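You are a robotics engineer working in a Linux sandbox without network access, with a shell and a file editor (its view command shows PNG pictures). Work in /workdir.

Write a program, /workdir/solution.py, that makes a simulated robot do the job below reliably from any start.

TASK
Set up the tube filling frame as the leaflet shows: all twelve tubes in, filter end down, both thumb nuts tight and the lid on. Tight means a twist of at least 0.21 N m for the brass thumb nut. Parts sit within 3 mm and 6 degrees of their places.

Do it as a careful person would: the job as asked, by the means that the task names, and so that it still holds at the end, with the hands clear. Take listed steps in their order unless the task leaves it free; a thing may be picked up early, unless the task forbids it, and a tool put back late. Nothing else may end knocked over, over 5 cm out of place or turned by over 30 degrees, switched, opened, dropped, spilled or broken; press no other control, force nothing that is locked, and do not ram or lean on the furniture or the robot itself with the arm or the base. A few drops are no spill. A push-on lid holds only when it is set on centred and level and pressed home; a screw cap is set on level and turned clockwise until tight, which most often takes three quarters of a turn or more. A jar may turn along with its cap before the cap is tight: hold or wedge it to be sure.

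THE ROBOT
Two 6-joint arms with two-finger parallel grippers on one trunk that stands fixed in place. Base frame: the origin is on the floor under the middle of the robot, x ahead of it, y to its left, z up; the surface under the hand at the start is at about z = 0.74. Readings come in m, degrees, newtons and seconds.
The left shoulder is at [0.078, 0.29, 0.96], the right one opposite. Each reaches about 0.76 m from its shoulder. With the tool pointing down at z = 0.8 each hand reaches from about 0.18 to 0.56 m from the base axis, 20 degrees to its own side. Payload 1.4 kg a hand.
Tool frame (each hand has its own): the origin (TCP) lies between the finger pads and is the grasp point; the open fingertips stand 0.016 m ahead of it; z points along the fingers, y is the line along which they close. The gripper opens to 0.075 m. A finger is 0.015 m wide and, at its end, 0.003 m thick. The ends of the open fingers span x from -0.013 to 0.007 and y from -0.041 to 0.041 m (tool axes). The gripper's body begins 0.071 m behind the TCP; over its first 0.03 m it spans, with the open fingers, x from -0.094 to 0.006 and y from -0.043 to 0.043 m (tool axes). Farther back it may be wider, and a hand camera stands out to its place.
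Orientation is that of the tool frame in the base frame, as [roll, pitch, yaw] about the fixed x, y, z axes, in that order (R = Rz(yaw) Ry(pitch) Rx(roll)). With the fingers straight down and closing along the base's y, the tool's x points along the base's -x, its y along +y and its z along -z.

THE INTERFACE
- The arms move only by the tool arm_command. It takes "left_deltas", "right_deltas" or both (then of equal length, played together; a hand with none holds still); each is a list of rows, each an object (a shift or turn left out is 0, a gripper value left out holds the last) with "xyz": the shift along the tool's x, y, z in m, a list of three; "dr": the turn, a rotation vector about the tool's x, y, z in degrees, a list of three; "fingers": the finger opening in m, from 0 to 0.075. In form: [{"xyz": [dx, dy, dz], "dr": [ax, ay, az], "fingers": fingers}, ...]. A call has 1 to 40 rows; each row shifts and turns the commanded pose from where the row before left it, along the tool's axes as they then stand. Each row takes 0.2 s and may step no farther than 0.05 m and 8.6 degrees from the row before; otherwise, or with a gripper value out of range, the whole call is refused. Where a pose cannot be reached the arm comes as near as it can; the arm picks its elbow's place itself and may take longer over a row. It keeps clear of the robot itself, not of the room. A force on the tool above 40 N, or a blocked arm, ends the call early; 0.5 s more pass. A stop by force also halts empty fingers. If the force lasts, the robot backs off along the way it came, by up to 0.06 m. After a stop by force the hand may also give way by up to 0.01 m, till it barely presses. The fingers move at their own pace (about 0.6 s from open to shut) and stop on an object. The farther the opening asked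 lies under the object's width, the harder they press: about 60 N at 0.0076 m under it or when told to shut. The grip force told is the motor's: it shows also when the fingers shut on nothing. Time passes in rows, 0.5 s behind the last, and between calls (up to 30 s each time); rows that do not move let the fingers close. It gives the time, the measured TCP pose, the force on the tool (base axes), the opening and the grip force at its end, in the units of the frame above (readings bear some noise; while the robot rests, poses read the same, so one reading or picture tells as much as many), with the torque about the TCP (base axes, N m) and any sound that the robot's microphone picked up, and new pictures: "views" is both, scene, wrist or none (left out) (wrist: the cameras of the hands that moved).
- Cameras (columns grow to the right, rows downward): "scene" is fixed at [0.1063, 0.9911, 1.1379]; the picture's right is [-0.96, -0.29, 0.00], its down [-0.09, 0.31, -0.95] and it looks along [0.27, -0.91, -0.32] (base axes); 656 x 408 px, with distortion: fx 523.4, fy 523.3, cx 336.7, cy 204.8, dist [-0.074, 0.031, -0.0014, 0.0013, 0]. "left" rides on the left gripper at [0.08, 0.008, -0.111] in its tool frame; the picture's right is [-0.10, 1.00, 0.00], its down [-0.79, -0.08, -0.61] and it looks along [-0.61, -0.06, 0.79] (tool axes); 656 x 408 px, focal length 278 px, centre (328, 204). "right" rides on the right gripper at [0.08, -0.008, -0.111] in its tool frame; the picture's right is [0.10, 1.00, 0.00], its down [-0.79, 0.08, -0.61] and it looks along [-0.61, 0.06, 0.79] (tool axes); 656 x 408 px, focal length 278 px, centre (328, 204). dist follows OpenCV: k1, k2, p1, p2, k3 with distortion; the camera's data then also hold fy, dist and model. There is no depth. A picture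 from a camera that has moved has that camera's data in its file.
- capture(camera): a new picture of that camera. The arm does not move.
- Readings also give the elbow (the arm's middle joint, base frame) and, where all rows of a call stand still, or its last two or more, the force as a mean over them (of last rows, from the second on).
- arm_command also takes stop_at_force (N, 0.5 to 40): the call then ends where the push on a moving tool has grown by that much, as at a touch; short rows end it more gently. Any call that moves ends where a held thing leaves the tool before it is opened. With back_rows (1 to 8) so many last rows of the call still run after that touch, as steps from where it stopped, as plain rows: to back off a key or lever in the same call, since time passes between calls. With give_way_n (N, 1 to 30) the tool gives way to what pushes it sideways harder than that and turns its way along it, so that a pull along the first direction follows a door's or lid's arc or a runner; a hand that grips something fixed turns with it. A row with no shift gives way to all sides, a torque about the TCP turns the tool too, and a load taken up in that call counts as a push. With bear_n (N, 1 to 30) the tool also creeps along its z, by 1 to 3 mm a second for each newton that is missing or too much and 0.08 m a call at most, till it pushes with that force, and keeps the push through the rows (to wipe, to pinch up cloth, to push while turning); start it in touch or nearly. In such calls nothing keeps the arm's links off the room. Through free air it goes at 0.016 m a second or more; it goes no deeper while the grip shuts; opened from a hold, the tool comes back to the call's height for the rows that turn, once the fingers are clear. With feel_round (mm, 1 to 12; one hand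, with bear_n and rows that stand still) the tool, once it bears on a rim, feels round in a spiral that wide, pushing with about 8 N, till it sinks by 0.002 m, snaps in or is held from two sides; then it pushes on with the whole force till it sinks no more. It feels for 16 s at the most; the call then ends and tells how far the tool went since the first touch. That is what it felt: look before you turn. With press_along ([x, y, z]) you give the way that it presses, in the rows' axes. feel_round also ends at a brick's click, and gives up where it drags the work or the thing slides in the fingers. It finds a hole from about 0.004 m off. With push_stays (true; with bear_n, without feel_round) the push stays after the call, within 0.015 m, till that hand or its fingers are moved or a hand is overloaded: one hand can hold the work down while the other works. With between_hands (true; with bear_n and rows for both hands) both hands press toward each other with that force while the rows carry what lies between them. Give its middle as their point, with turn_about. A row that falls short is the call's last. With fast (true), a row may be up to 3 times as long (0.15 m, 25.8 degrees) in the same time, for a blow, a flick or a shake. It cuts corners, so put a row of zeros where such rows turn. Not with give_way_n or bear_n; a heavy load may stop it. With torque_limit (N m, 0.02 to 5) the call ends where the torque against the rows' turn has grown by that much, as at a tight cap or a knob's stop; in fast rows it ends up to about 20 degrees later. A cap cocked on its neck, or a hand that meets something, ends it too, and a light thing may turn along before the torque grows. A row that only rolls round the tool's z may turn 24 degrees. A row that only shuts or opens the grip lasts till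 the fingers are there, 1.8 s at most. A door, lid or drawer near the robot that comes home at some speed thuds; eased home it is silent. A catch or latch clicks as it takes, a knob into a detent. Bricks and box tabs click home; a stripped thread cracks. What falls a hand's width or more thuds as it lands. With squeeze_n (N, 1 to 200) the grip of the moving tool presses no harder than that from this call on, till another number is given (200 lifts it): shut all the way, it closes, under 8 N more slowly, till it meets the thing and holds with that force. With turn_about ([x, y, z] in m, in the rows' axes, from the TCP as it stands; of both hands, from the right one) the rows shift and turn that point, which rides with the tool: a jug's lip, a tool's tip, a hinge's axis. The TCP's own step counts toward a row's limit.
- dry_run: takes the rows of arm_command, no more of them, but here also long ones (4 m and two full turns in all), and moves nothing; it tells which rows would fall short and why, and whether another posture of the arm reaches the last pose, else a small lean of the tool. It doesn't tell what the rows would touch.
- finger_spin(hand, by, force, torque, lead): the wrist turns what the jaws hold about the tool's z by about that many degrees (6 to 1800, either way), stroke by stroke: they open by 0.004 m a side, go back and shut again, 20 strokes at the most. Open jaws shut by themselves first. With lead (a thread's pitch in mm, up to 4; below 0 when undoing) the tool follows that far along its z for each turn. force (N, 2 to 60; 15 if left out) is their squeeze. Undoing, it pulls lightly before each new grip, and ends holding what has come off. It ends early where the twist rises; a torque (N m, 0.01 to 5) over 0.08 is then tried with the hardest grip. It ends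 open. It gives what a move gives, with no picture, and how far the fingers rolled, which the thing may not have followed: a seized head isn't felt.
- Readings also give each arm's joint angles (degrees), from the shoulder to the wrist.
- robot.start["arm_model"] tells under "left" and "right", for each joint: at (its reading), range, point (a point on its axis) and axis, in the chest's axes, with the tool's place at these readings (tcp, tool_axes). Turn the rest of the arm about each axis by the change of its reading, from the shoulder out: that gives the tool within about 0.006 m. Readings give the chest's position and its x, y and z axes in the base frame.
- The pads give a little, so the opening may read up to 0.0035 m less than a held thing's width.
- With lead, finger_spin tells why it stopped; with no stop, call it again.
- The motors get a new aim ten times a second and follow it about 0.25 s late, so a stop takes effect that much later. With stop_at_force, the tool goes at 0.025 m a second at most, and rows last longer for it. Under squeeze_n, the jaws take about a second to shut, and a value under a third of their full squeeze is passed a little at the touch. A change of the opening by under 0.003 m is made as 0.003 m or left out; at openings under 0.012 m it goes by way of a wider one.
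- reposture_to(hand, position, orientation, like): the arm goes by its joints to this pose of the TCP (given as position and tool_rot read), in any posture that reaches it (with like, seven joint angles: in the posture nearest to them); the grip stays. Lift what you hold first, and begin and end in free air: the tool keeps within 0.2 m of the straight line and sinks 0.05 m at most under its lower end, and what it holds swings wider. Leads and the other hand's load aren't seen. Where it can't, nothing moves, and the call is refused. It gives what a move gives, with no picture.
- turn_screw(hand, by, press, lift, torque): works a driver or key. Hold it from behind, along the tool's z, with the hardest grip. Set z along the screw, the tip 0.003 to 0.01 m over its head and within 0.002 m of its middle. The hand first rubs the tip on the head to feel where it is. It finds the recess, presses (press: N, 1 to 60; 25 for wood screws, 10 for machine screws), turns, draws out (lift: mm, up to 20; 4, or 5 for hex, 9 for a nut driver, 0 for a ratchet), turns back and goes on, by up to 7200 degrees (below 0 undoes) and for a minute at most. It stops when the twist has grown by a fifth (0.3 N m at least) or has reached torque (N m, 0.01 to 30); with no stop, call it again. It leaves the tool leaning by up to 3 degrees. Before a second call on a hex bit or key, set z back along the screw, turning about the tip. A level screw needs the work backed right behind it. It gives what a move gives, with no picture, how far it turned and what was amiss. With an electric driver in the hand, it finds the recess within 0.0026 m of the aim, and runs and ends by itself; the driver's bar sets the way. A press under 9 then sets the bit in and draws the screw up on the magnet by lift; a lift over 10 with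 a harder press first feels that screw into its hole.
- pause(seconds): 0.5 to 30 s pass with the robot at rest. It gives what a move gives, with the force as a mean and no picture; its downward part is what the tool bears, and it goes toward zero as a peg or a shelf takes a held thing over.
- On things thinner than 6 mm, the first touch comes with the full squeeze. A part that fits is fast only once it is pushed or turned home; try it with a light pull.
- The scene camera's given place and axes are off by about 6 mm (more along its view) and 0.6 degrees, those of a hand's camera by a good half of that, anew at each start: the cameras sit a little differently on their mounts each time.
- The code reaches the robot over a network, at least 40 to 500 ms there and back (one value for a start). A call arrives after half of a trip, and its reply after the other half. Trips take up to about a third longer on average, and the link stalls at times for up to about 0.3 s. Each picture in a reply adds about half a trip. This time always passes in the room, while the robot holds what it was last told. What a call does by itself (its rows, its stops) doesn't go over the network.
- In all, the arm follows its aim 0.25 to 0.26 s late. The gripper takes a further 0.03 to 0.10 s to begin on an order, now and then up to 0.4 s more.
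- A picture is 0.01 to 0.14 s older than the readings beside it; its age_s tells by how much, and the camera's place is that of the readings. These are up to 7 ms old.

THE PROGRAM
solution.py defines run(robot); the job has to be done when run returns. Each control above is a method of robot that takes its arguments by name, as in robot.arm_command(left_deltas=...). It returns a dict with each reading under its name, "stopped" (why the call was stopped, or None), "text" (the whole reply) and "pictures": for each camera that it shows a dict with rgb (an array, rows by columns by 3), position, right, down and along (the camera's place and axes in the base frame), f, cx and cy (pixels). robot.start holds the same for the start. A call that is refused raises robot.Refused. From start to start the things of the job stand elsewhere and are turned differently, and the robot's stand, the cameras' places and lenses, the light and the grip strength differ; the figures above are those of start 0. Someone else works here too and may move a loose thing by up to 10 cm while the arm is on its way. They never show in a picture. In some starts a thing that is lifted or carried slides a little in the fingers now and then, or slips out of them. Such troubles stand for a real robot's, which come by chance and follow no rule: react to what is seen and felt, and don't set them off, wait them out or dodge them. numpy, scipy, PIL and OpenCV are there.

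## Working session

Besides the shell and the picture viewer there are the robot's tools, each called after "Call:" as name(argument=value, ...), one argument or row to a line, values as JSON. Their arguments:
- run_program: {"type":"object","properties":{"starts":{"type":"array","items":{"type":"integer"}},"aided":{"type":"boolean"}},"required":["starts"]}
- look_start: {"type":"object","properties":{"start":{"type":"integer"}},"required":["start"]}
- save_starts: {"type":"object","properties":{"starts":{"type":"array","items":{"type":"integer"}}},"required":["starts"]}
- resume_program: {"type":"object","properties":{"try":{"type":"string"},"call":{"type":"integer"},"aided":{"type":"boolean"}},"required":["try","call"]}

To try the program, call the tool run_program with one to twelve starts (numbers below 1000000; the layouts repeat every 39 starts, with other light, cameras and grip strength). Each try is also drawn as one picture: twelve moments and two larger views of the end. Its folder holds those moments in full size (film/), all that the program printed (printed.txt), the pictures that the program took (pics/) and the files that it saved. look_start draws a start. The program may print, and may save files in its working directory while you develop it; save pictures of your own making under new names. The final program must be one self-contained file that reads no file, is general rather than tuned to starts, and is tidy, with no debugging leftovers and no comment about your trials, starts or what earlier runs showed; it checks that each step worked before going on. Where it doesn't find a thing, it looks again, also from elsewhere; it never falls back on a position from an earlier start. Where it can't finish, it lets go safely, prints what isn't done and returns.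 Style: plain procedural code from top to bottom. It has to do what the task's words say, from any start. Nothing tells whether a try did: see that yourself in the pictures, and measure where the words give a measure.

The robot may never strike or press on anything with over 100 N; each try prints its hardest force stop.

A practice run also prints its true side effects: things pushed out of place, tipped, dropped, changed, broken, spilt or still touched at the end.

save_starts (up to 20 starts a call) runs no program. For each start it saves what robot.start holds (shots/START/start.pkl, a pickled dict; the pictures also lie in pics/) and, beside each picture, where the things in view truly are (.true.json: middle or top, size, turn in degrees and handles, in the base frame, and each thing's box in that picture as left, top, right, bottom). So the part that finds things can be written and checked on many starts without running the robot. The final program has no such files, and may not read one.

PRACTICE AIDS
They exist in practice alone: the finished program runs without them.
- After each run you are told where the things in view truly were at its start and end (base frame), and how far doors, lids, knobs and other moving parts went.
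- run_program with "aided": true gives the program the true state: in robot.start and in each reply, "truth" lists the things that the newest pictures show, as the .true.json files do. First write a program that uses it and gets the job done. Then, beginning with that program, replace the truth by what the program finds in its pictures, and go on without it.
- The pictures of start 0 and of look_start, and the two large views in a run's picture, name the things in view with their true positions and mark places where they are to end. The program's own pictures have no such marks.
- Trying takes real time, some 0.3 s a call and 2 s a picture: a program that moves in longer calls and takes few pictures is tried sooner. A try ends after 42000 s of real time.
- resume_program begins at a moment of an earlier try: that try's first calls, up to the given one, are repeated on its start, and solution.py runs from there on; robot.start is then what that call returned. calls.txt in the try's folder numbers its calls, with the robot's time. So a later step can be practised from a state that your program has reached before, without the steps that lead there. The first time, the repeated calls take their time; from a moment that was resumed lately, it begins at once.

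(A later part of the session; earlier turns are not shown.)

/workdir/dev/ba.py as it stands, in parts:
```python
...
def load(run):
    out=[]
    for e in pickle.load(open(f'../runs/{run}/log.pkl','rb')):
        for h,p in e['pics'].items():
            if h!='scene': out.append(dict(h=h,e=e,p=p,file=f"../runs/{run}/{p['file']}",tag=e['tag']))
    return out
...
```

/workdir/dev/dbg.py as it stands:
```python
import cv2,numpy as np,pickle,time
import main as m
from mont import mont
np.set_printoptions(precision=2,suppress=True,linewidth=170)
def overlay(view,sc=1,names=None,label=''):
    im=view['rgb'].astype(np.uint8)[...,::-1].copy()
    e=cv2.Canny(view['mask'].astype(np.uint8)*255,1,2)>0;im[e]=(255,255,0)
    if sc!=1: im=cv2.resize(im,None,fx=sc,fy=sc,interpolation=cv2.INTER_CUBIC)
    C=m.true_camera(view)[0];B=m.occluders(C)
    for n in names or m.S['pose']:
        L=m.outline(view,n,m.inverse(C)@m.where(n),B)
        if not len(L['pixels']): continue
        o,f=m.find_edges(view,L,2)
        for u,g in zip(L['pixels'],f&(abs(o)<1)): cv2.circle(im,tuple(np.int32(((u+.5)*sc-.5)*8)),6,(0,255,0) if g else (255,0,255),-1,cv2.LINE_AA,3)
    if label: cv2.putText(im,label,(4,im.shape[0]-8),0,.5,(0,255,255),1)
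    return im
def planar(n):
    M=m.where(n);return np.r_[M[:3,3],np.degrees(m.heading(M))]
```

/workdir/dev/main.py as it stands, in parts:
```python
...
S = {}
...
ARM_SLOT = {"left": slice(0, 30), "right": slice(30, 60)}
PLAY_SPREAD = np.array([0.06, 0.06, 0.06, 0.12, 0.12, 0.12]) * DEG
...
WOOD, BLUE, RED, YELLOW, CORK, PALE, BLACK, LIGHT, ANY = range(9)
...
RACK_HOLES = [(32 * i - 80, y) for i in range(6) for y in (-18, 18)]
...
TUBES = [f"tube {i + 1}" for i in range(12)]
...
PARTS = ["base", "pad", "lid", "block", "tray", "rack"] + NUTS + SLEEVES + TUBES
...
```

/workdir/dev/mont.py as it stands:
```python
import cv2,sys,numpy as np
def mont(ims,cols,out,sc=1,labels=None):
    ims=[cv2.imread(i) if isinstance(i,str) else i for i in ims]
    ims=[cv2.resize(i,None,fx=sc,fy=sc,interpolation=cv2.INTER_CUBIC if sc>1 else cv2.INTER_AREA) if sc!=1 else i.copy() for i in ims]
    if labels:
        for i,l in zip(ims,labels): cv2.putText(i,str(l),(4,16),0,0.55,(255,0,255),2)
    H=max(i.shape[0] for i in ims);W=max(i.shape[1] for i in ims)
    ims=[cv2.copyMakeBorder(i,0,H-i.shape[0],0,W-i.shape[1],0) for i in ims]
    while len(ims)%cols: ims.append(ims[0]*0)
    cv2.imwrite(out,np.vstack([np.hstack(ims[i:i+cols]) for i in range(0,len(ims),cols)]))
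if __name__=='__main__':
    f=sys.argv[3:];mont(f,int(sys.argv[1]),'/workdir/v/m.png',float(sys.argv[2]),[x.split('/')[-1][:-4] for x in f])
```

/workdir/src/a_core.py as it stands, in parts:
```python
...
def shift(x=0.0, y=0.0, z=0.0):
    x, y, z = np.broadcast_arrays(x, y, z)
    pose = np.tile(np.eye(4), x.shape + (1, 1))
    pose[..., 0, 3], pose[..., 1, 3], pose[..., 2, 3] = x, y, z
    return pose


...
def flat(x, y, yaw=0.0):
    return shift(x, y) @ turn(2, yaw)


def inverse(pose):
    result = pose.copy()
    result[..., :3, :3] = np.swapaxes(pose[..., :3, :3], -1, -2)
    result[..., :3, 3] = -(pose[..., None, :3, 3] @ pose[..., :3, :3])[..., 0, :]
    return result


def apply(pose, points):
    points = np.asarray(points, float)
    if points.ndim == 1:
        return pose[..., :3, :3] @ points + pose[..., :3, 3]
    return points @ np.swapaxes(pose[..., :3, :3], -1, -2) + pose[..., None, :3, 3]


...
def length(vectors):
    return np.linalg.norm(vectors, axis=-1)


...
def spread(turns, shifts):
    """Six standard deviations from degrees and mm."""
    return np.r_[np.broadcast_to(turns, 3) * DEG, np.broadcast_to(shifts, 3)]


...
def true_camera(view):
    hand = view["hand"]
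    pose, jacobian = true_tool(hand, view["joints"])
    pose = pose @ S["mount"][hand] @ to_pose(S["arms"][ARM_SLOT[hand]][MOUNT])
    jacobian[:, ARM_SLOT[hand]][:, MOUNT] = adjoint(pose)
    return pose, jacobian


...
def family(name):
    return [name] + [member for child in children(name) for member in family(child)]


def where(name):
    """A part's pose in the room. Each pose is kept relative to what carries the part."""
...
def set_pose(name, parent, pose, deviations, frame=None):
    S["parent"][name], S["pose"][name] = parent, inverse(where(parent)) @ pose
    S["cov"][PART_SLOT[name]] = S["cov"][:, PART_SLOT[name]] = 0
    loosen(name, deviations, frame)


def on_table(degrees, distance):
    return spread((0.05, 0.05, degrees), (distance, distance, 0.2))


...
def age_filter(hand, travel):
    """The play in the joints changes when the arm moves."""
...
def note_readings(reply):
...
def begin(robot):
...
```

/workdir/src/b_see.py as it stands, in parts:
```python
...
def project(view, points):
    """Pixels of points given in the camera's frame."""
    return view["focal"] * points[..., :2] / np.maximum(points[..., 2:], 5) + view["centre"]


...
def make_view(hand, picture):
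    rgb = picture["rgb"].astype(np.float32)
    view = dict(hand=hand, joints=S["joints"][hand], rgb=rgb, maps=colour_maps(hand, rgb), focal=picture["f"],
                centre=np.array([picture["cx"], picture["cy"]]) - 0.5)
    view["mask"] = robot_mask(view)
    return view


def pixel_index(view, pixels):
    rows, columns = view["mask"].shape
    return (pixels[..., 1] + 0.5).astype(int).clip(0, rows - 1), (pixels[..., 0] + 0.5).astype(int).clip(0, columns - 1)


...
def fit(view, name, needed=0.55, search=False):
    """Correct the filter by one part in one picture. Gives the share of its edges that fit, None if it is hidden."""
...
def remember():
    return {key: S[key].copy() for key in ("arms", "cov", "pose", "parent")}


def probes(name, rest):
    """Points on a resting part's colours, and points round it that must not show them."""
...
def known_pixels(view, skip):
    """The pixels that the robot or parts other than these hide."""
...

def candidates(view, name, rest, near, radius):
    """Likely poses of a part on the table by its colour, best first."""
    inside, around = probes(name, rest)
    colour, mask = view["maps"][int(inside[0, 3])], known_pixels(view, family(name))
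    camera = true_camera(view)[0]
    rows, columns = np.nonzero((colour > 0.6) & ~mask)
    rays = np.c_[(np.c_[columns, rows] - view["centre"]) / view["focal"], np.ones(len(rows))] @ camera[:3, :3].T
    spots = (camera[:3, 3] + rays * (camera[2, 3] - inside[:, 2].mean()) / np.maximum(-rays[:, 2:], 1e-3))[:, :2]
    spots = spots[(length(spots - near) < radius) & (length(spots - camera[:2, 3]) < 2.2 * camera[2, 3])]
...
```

View /workdir/v/m.png

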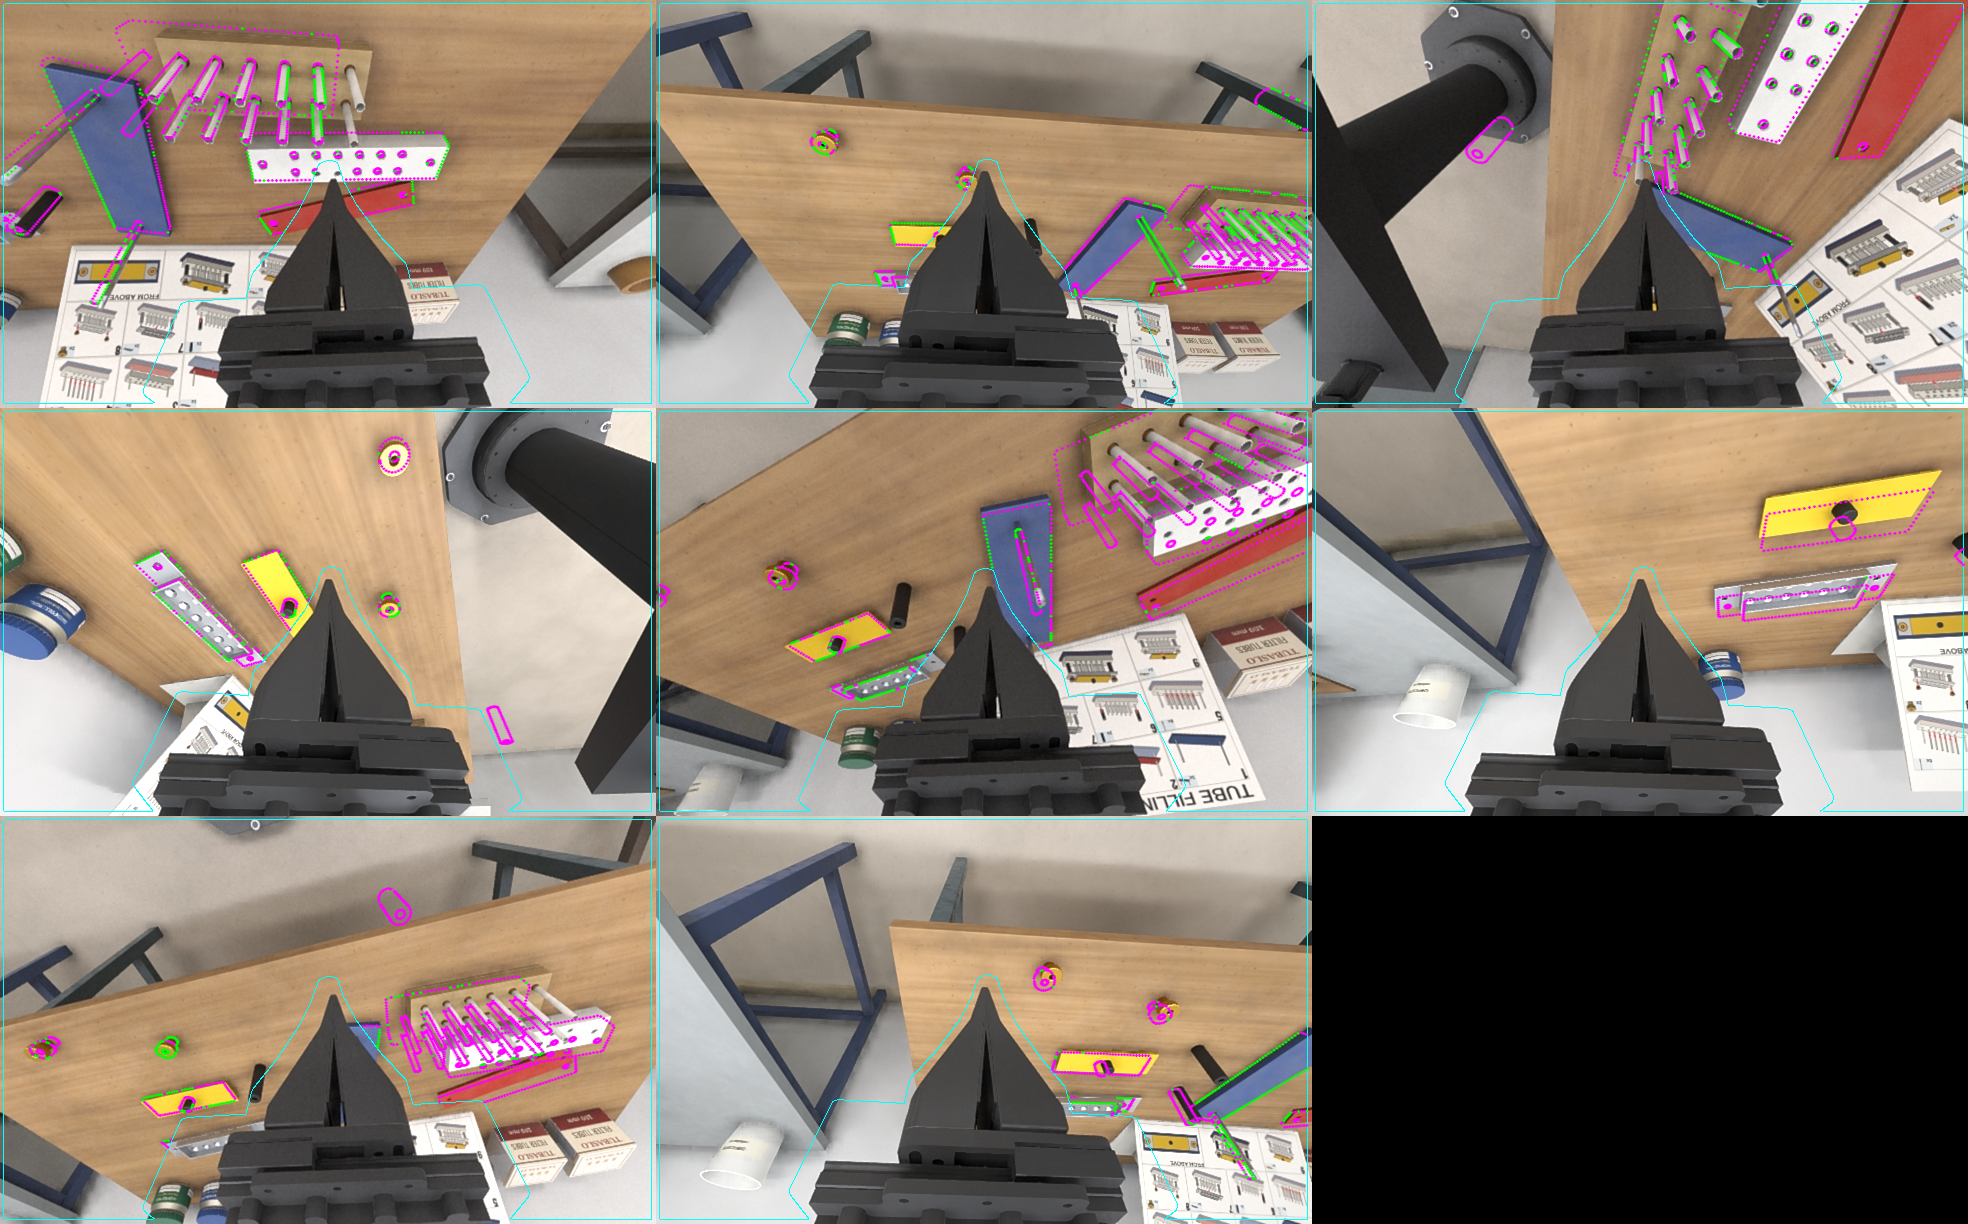

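```bash
cd /workdir/src && python3 - <<'E'
s=open('b_see.py').read()
i=s.index('def candidates(')
s=s[:i]+'''def colour_score(views, masks, tries, inside, around, wood_share):
    """How well parts at these places (x, y, yaw) agree with the colours of the pictures."""
    poses, sums, colour = flat(*tries.T), np.zeros((4, len(tries))), int(inside[0, 3])
    for view, mask in zip(views, masks):
        seen_from = inverse(view["camera"]) @ poses
        eyes = inverse(seen_from)[:, None, :2, 3]
        facing = ((eyes - around[:, :2]) * around[:, 2:4]).sum(2) > 0
        ring = np.dstack([np.tile(around[:, :2], (len(tries), 1, 1)), np.where(facing, around[:, 4], around[:, 5])])
        on, off = (pixel_index(view, project(view, apply(seen_from, points))) for points in (inside[:, :3], ring))
        clear = (1 - view["maps"][colour][off]) * (1 - wood_share + wood_share * view["maps"][WOOD][off])
        weight = np.minimum(1, 400 / length(seen_from[:, :3, 3])) ** 3
        sums += weight * np.array([(view["maps"][colour][on] * ~mask[on]).mean(1), (~mask[on]).mean(1),
                                   (clear * ~mask[off]).mean(1), (~mask[off]).mean(1)])
    return sums[0] / (sums[1] + 0.4 * np.maximum(1 - sums[1], 0.3)) * (sums[2] + 0.06) / (sums[3] + 0.1)


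def candidates(views, name, rest, near, radius):
    """Likely poses of a part on the table by its colour, best first."""
    inside, around = probes(name, rest)
    masks, spots = [], []
    for view in views:
        camera = view["camera"] = true_camera(view)[0]
        masks.append(known_pixels(view, family(name)))
        rows, columns = np.nonzero((view["maps"][int(inside[0, 3])] > 0.6) & ~masks[-1])
        rays = np.c_[(np.c_[columns, rows] - view["centre"]) / view["focal"], np.ones(len(rows))] @ camera[:3, :3].T
        hits = camera[:2, 3] + rays[:, :2] * (camera[2, 3] - inside[:, 2].mean()) / np.maximum(-rays[:, 2:], 1e-3)
        spots.append(hits[(length(hits - near) < radius) & (length(hits - camera[:2, 3]) < 2.2 * camera[2, 3])])
    spots = np.unique((np.vstack(spots) / 4).round() @ (1, 1j)) * 4
    if len(spots) < 4:
        return []
    spots = np.c_[spots.real, spots.imag]
    if len(views) > 1:
        spots = spots[colour_score(views, masks, np.c_[spots, 0 * spots[:, 0]], inside[:1] * (0, 0, 1, 1), around[:1],
                                   0) > -1]
    random = np.random.default_rng(0)
    tries = np.c_[spots[random.integers(len(spots), size=9000)], random.uniform(-np.pi, np.pi, 9000)]
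    for width in (14, 9, 6, 4, 2, 1, 0):
        score = colour_score(views, masks, tries, inside, around, 0 if name == "rack" else 0.6)
        order, best = np.argsort(-score), []
        while len(order) and len(best) < 8:
            best.append(order[0])
            order = order[length(tries[order, :2] - tries[order[0], :2]) > 25]
        result = [flat(*tries[i]) @ rest for i in best if score[i] > max(0.4, 0.8 * score.max())]
        noise = random.normal(size=(60 * len(best), 3)) * (width, width, width / 70)
        tries = np.r_[tries[best], np.repeat(tries[best], 60, 0) + noise]
    return result[:3]


def detect(views, name, rest=np.eye(4), near=(520, 50), radius=720):
    """Search pictures for a part that rests on the table, and take it into the filter."""
    best = (0, remember())
    if name == "rack" and name not in S["pose"]:
        set_pose(name, None, flat(-2000, 0), on_table(1, 1))
        for tube, (x, y) in zip(TUBES, RACK_HOLES):
            set_pose(tube, name, where(name) @ shift(x, y, 6), spread((0.3, 0.3, 1), 0.3))
    prepared = remember()
    for pose in candidates(views, name, rest, near, radius):
        set_pose(name, None, pose, on_table(3, 6))
        nearest = sorted(views, key=lambda view: length(view["camera"][:3, 3] - pose[:3, 3]))
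        shares = [fit(view, member, 0.62) for view in nearest for member in family(name)]
        share = np.mean([each for each in shares if each is not None] or [0])
        if share > max(best[0], 0.72 if len(views) == 1 and name != "rack" else 0.55):
            best = (share, remember())
        S.update({key: value.copy() for key, value in prepared.items()})
    S.update(best[1])
    return best[0]


'''
s=s.replace('''    if len(views) > 1:
        spots = spots[colour_score(views, masks, np.c_[spots, 0 * spots[:, 0]], inside[:1] * (0, 0, 1, 1), around[:1],
                                   0) > -1]
''','')
open('b_see.py','w').write(s)
E
cd ../dev && cat > t10.py <<'E'
import sys,build
from dbg import *
import types
def loadrun(run):
    L=pickle.load(open(f'../runs/{run}/log.pkl','rb'))
    for e in L: e['pictures']={h:dict(p,rgb=cv2.imread(f"../runs/{run}/{p['file']}")[...,::-1]) for h,p in e['pics'].items()}
    return L
for s in sys.argv[1:]:
    L=loadrun(f'007_start{s}');t=time.time()
    m.begin(types.SimpleNamespace(start=L[0]));V=[]
    for e in L[2:]:
        m.note_readings(e)
        for h in m.SIDE: V.append(m.make_view(h,e['pictures'][h]))
    for ps in range(3):
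      for i,v in enumerate(V):
        m.age_filter(v['hand'],1);o=''
        for n in list(m.S['pose']):
            r=m.fit(v,n)
            if r is not None and (n[:4]!='tube'): o+=f' {n}:{r:.2f}'
        for n in m.PARTS[:4]:
            if n not in m.S['pose']:
                r=m.detect([v],n)
                if r: o+=f' +{n}:{r:.2f}'
        if len(sys.argv)==2: print(i,v['hand'],o)
      if ps==1:
        print('t',round(time.time()-t,1),[(n,round(float(m.detect(V,n)),2)) for n in m.PARTS[:10] if n not in m.S['pose']])
    print(s,'time',round(time.time()-t,1),'missing',[n for n in m.PARTS if n not in m.S['pose']])
    print(' '.join(f'{n}{planar(n).round()}' for n in m.PARTS[:10] if n in m.S['pose']))
    for h in m.SIDE:
        x=m.S['arms'][m.ARM_SLOT[h]];print(h,np.degrees(x[:12]),np.degrees(x[12:15]),x[15:18],np.degrees(x[18:21]),x[21:24])
    mont([overlay(v) for v in V],3,'/workdir/v/m.png')
E
python3 t10.py 43
```

```text
0 left  +base:0.75 +pad:0.96 +block:0.91
1 right  base:0.81 pad:0.57 block:0.38
2 left  base:0.96 pad:0.97 block:0.98
3 right  +lid:0.96
4 left  base:0.54 pad:0.03 block:0.23 lid:0.55
5 right  lid:0.65
6 left  pad:0.74 block:0.05 lid:0.51
7 right  base:0.51 pad:0.00 lid:0.65
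0 left  base:0.96 pad:0.97 block:0.90
1 right  base:0.79 pad:0.54 block:0.37 lid:0.00
2 left  base:0.97 pad:1.00 block:0.96
3 right  lid:0.87
4 left  base:0.56 pad:0.03 block:0.26 lid:0.53
5 right  lid:0.68
6 left  base:0.00 pad:0.75 block:0.06 lid:0.50
7 right  base:0.52 pad:0.94 lid:0.37
t 2.7 [('tray', 0.0), ('rack', 0.0), ('nut 1', 0.68), ('nut 2', 0.0), ('sleeve 1', 0.0), ('sleeve 2', 0.0)]
0 left  base:0.99 pad:0.97 block:0.91
1 right  base:0.80 pad:0.58 block:0.34 lid:0.00 nut 1:0.08
2 left  base:0.96 pad:1.00 block:0.96
3 right  lid:0.85 nut 1:0.87
4 left  base:0.53 pad:0.03 block:0.12 lid:0.58 nut 1:0.87
5 right  lid:0.76
6 left  base:0.00 pad:0.73 block:0.06 lid:0.40 nut 1:0.54
7 right  base:0.62 pad:0.10 lid:0.61 nut 1:0.90
43 time 7.6 missing ['tray', 'rack', 'nut 2', 'sleeve 1', 'sleeve 2', 'tube 1', 'tube 2', 'tube 3', 'tube 4', 'tube 5', 'tube 6', 'tube 7', 'tube 8', 'tube 9', 'tube 10', 'tube 11', 'tube 12']
base[649. 145.  -1.  -9.] pad[718. 450.   0. -69.] lid[ 621. -173.   -0.   94.] block[603. 449.   0.  94.] nut 1[ 475. -136.    0.  -13.]
left [-0.83 -0.29 -0.64  2.52 -2.38  1.9   0.    0.13  0.04  1.39  0.85  0.3 ] [ 0.2  -0.13 -0.34] [ 4.13 -0.49  1.15] [-0.5  -0.03 -0.1 ] [ 3.24 -5.96 -9.14]
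right [ 2.03  2.62 -1.58 -2.83  1.34  1.33  0.    0.04  0.02  0.43  0.9   0.3 ] [ 0.05 -2.43  0.02] [ 0.03 -8.35  2.07] [-0.43  0.25  0.22] [ 0.47 -3.68 -3.9 ]
```

View /workdir/v/m.png

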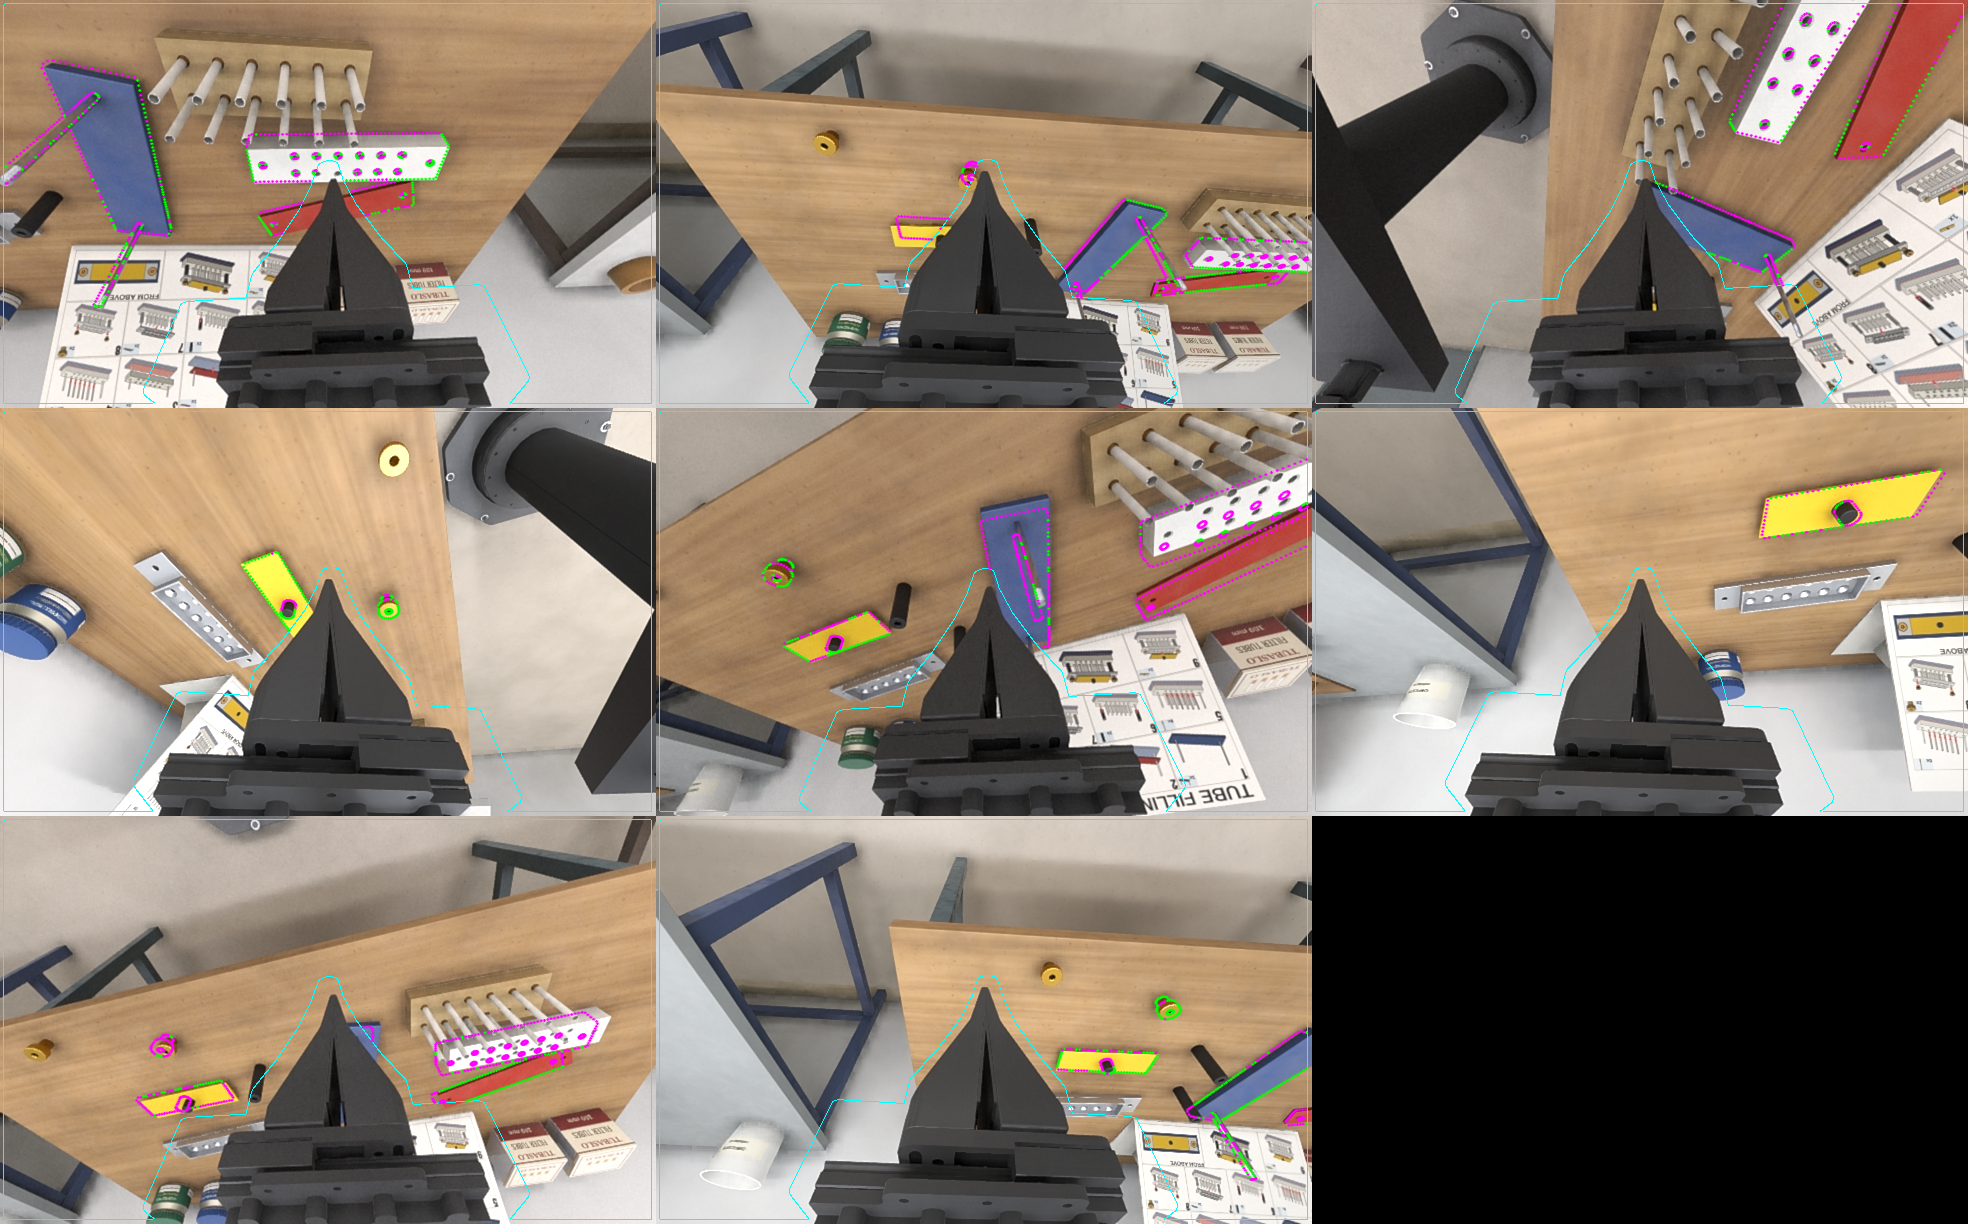

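```bash
cd /workdir/dev && cat > t11.py <<'E'
import sys,build
from dbg import *
import types
from scipy.optimize import least_squares
def loadrun(run):
    L=pickle.load(open(f'../runs/{run}/log.pkl','rb'))
    for e in L: e['pictures']={h:dict(p,rgb=cv2.imread(f"../runs/{run}/{p['file']}")[...,::-1]) for h,p in e['pics'].items()}
    return L
m.PLAY_SPREAD[:]=np.radians([1.2]*6)
s=sys.argv[1]
L=loadrun(f'007_start{s}');t=time.time()
m.begin(types.SimpleNamespace(start=L[0]));V=[]
for e in L[2:]:
    m.note_readings(e)
    for h in m.SIDE: V.append(m.make_view(h,e['pictures'][h]))
for ps in range(3):
  ims=[]
  for i,v in enumerate(V):
    m.age_filter(v['hand'],10);o=''
    for n in list(m.S['pose']):
        r=m.fit(v,n)
        if r is not None and (n[:4]!='tube'): o+=f' {n}:{r:.2f}'
    for n in m.PARTS[:4]:
        if n not in m.S['pose']:
            r=m.detect([v],n)
            if r: o+=f' +{n}:{r:.2f}'
    x=m.S['arms'][m.ARM_SLOT[v['hand']]]
    if ps!=1: print(i,v['hand'],o,np.degrees(x[:6]+x[24:]),np.degrees(v['joints']).round())
    ims.append(overlay(v))
print(' '.join(f'{n}{planar(n).round()}' for n in m.PARTS[:10] if n in m.S['pose']))
mont(ims,3,'/workdir/v/m.png')
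E
python3 t11.py 43; python3 - <<'E'
import pickle
L=pickle.load(open('/workdir/runs/007_start43/log.pkl','rb'))
for e in L: print(e['time_s'],e['left_joint angles'],e['right_joint angles'],[p['age_s'] for p in e['pics'].values()])
E
```

```text
0 left  +base:0.84 +pad:0.96 +block:0.92 [-0.43 -0.93  0.48  3.77 -2.09  1.79] [13. 38. 58. 73.  0. -1.]
1 right  base:0.91 pad:0.88 block:0.62 [-1.28 -2.38 -0.43 -0.25  0.47 -3.81] [30. 12. 89. 79.  1. 29.]
2 left  base:0.96 pad:0.99 block:0.97 [ 0.99 -0.13 -0.95  3.98 -1.6   4.02] [ 1. 35. 64. 80.  4. 65.]
3 right  +lid:0.94 [-1.31 -1.5  -0.2  -0.46  0.78 -2.63] [ -1.  34.  64.  80.  -4. -65.]
4 left  base:0.94 pad:0.99 block:0.87 lid:0.45 [-0.19 -0.57 -0.35  3.32 -2.1   3.57] [-23.  34.  64.  71.  -2. -12.]
5 right  lid:0.69 [-1.38 -1.35 -0.73 -1.89  0.02 -2.65] [-13.  38.  57.  73.  -0.   1.]
6 left  base:1.00 pad:0.97 block:0.81 lid:0.61 [-0.88 -1.   -0.1   3.06 -2.03  3.72] [-29.  12.  89.  79.  -0. -28.]
7 right  base:0.80 pad:0.43 lid:0.71 [-1.47 -0.62 -0.34 -3.61 -0.05 -1.27] [-23.   8.  94.  78.  -0. -22.]
0 left  base:0.98 pad:0.96 block:0.91 [ 0.66 -2.67  2.25  3.09 -1.48  5.7 ] [13. 38. 58. 73.  0. -1.]
1 right  base:0.99 pad:0.96 block:0.68 lid:0.75 [-0.56 -1.87  0.97 -2.56  0.84 -1.47] [30. 12. 89. 79.  1. 29.]
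2 left  base:0.96 pad:1.00 block:0.97 [ 1.21 -0.45 -1.57  4.97 -1.78  5.75] [ 1. 35. 64. 80.  4. 65.]
3 right  lid:0.91 [-0.25 -1.78  0.01 -2.15  0.77 -0.48] [ -1.  34.  64.  80.  -4. -65.]
4 left  base:0.95 pad:0.99 block:0.87 lid:0.46 [-0.44 -1.3  -0.8   4.68 -1.98  4.34] [-23.  34.  64.  71.  -2. -12.]
5 right  lid:0.75 [-0.25 -1.85 -0.27 -2.61  0.65 -0.92] [-13.  38.  57.  73.  -0.   1.]
6 left  base:1.00 pad:0.98 block:0.81 lid:0.52 [-0.52 -1.49 -0.91  4.47 -1.97  4.34] [-29.  12.  89.  79.  -0. -28.]
7 right  base:0.79 pad:0.08 lid:0.67 [-1.11 -0.95 -0.46 -3.23  0.25 -0.76] [-23.   8.  94.  78.  -0. -22.]
base[627. 145.   0. -11.] pad[707. 445.  -0. 109.] lid[ 606. -177.   -0.  -87.] block[592. 449.  -0.  93.]
0.0 [-45.3, 3.4, 0.0, 100.3, 76.4, 90.4, -44.7] [46.5, 22.1, 0.0, 77.2, 80.3, 90.3, 46.1] [0.117, 0.108, 0.111]
2.0 [-22.9, 7.8, 0.0, 94.0, 78.1, 90.2, -23.2] [23.2, 33.9, 0.0, 63.8, 71.1, 92.4, 13.7] [0.134, 0.138]
4.1 [-13.2, 37.9, 0.0, 57.4, 72.7, 89.9, 0.9] [29.6, 11.8, 0.0, 89.2, 78.6, 90.7, 29.0] [0.108, 0.111]
7.3 [-0.7, 34.7, 0.0, 63.6, 79.7, 85.7, -64.7] [-0.5, 34.2, 0.0, 63.8, 80.0, 86.1, -65.2] [0.12, 0.123]
10.6 [23.1, 34.0, 0.0, 64.2, 70.6, 92.3, 12.2] [-13.1, 38.3, 0.0, 57.0, 73.0, 89.8, 1.0] [0.12, 0.123]
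12.6 [29.0, 11.8, 0.0, 89.5, 78.5, 90.3, 28.5] [-23.0, 8.0, 0.0, 93.8, 78.0, 89.8, -22.3] [0.126, 0.129]
```

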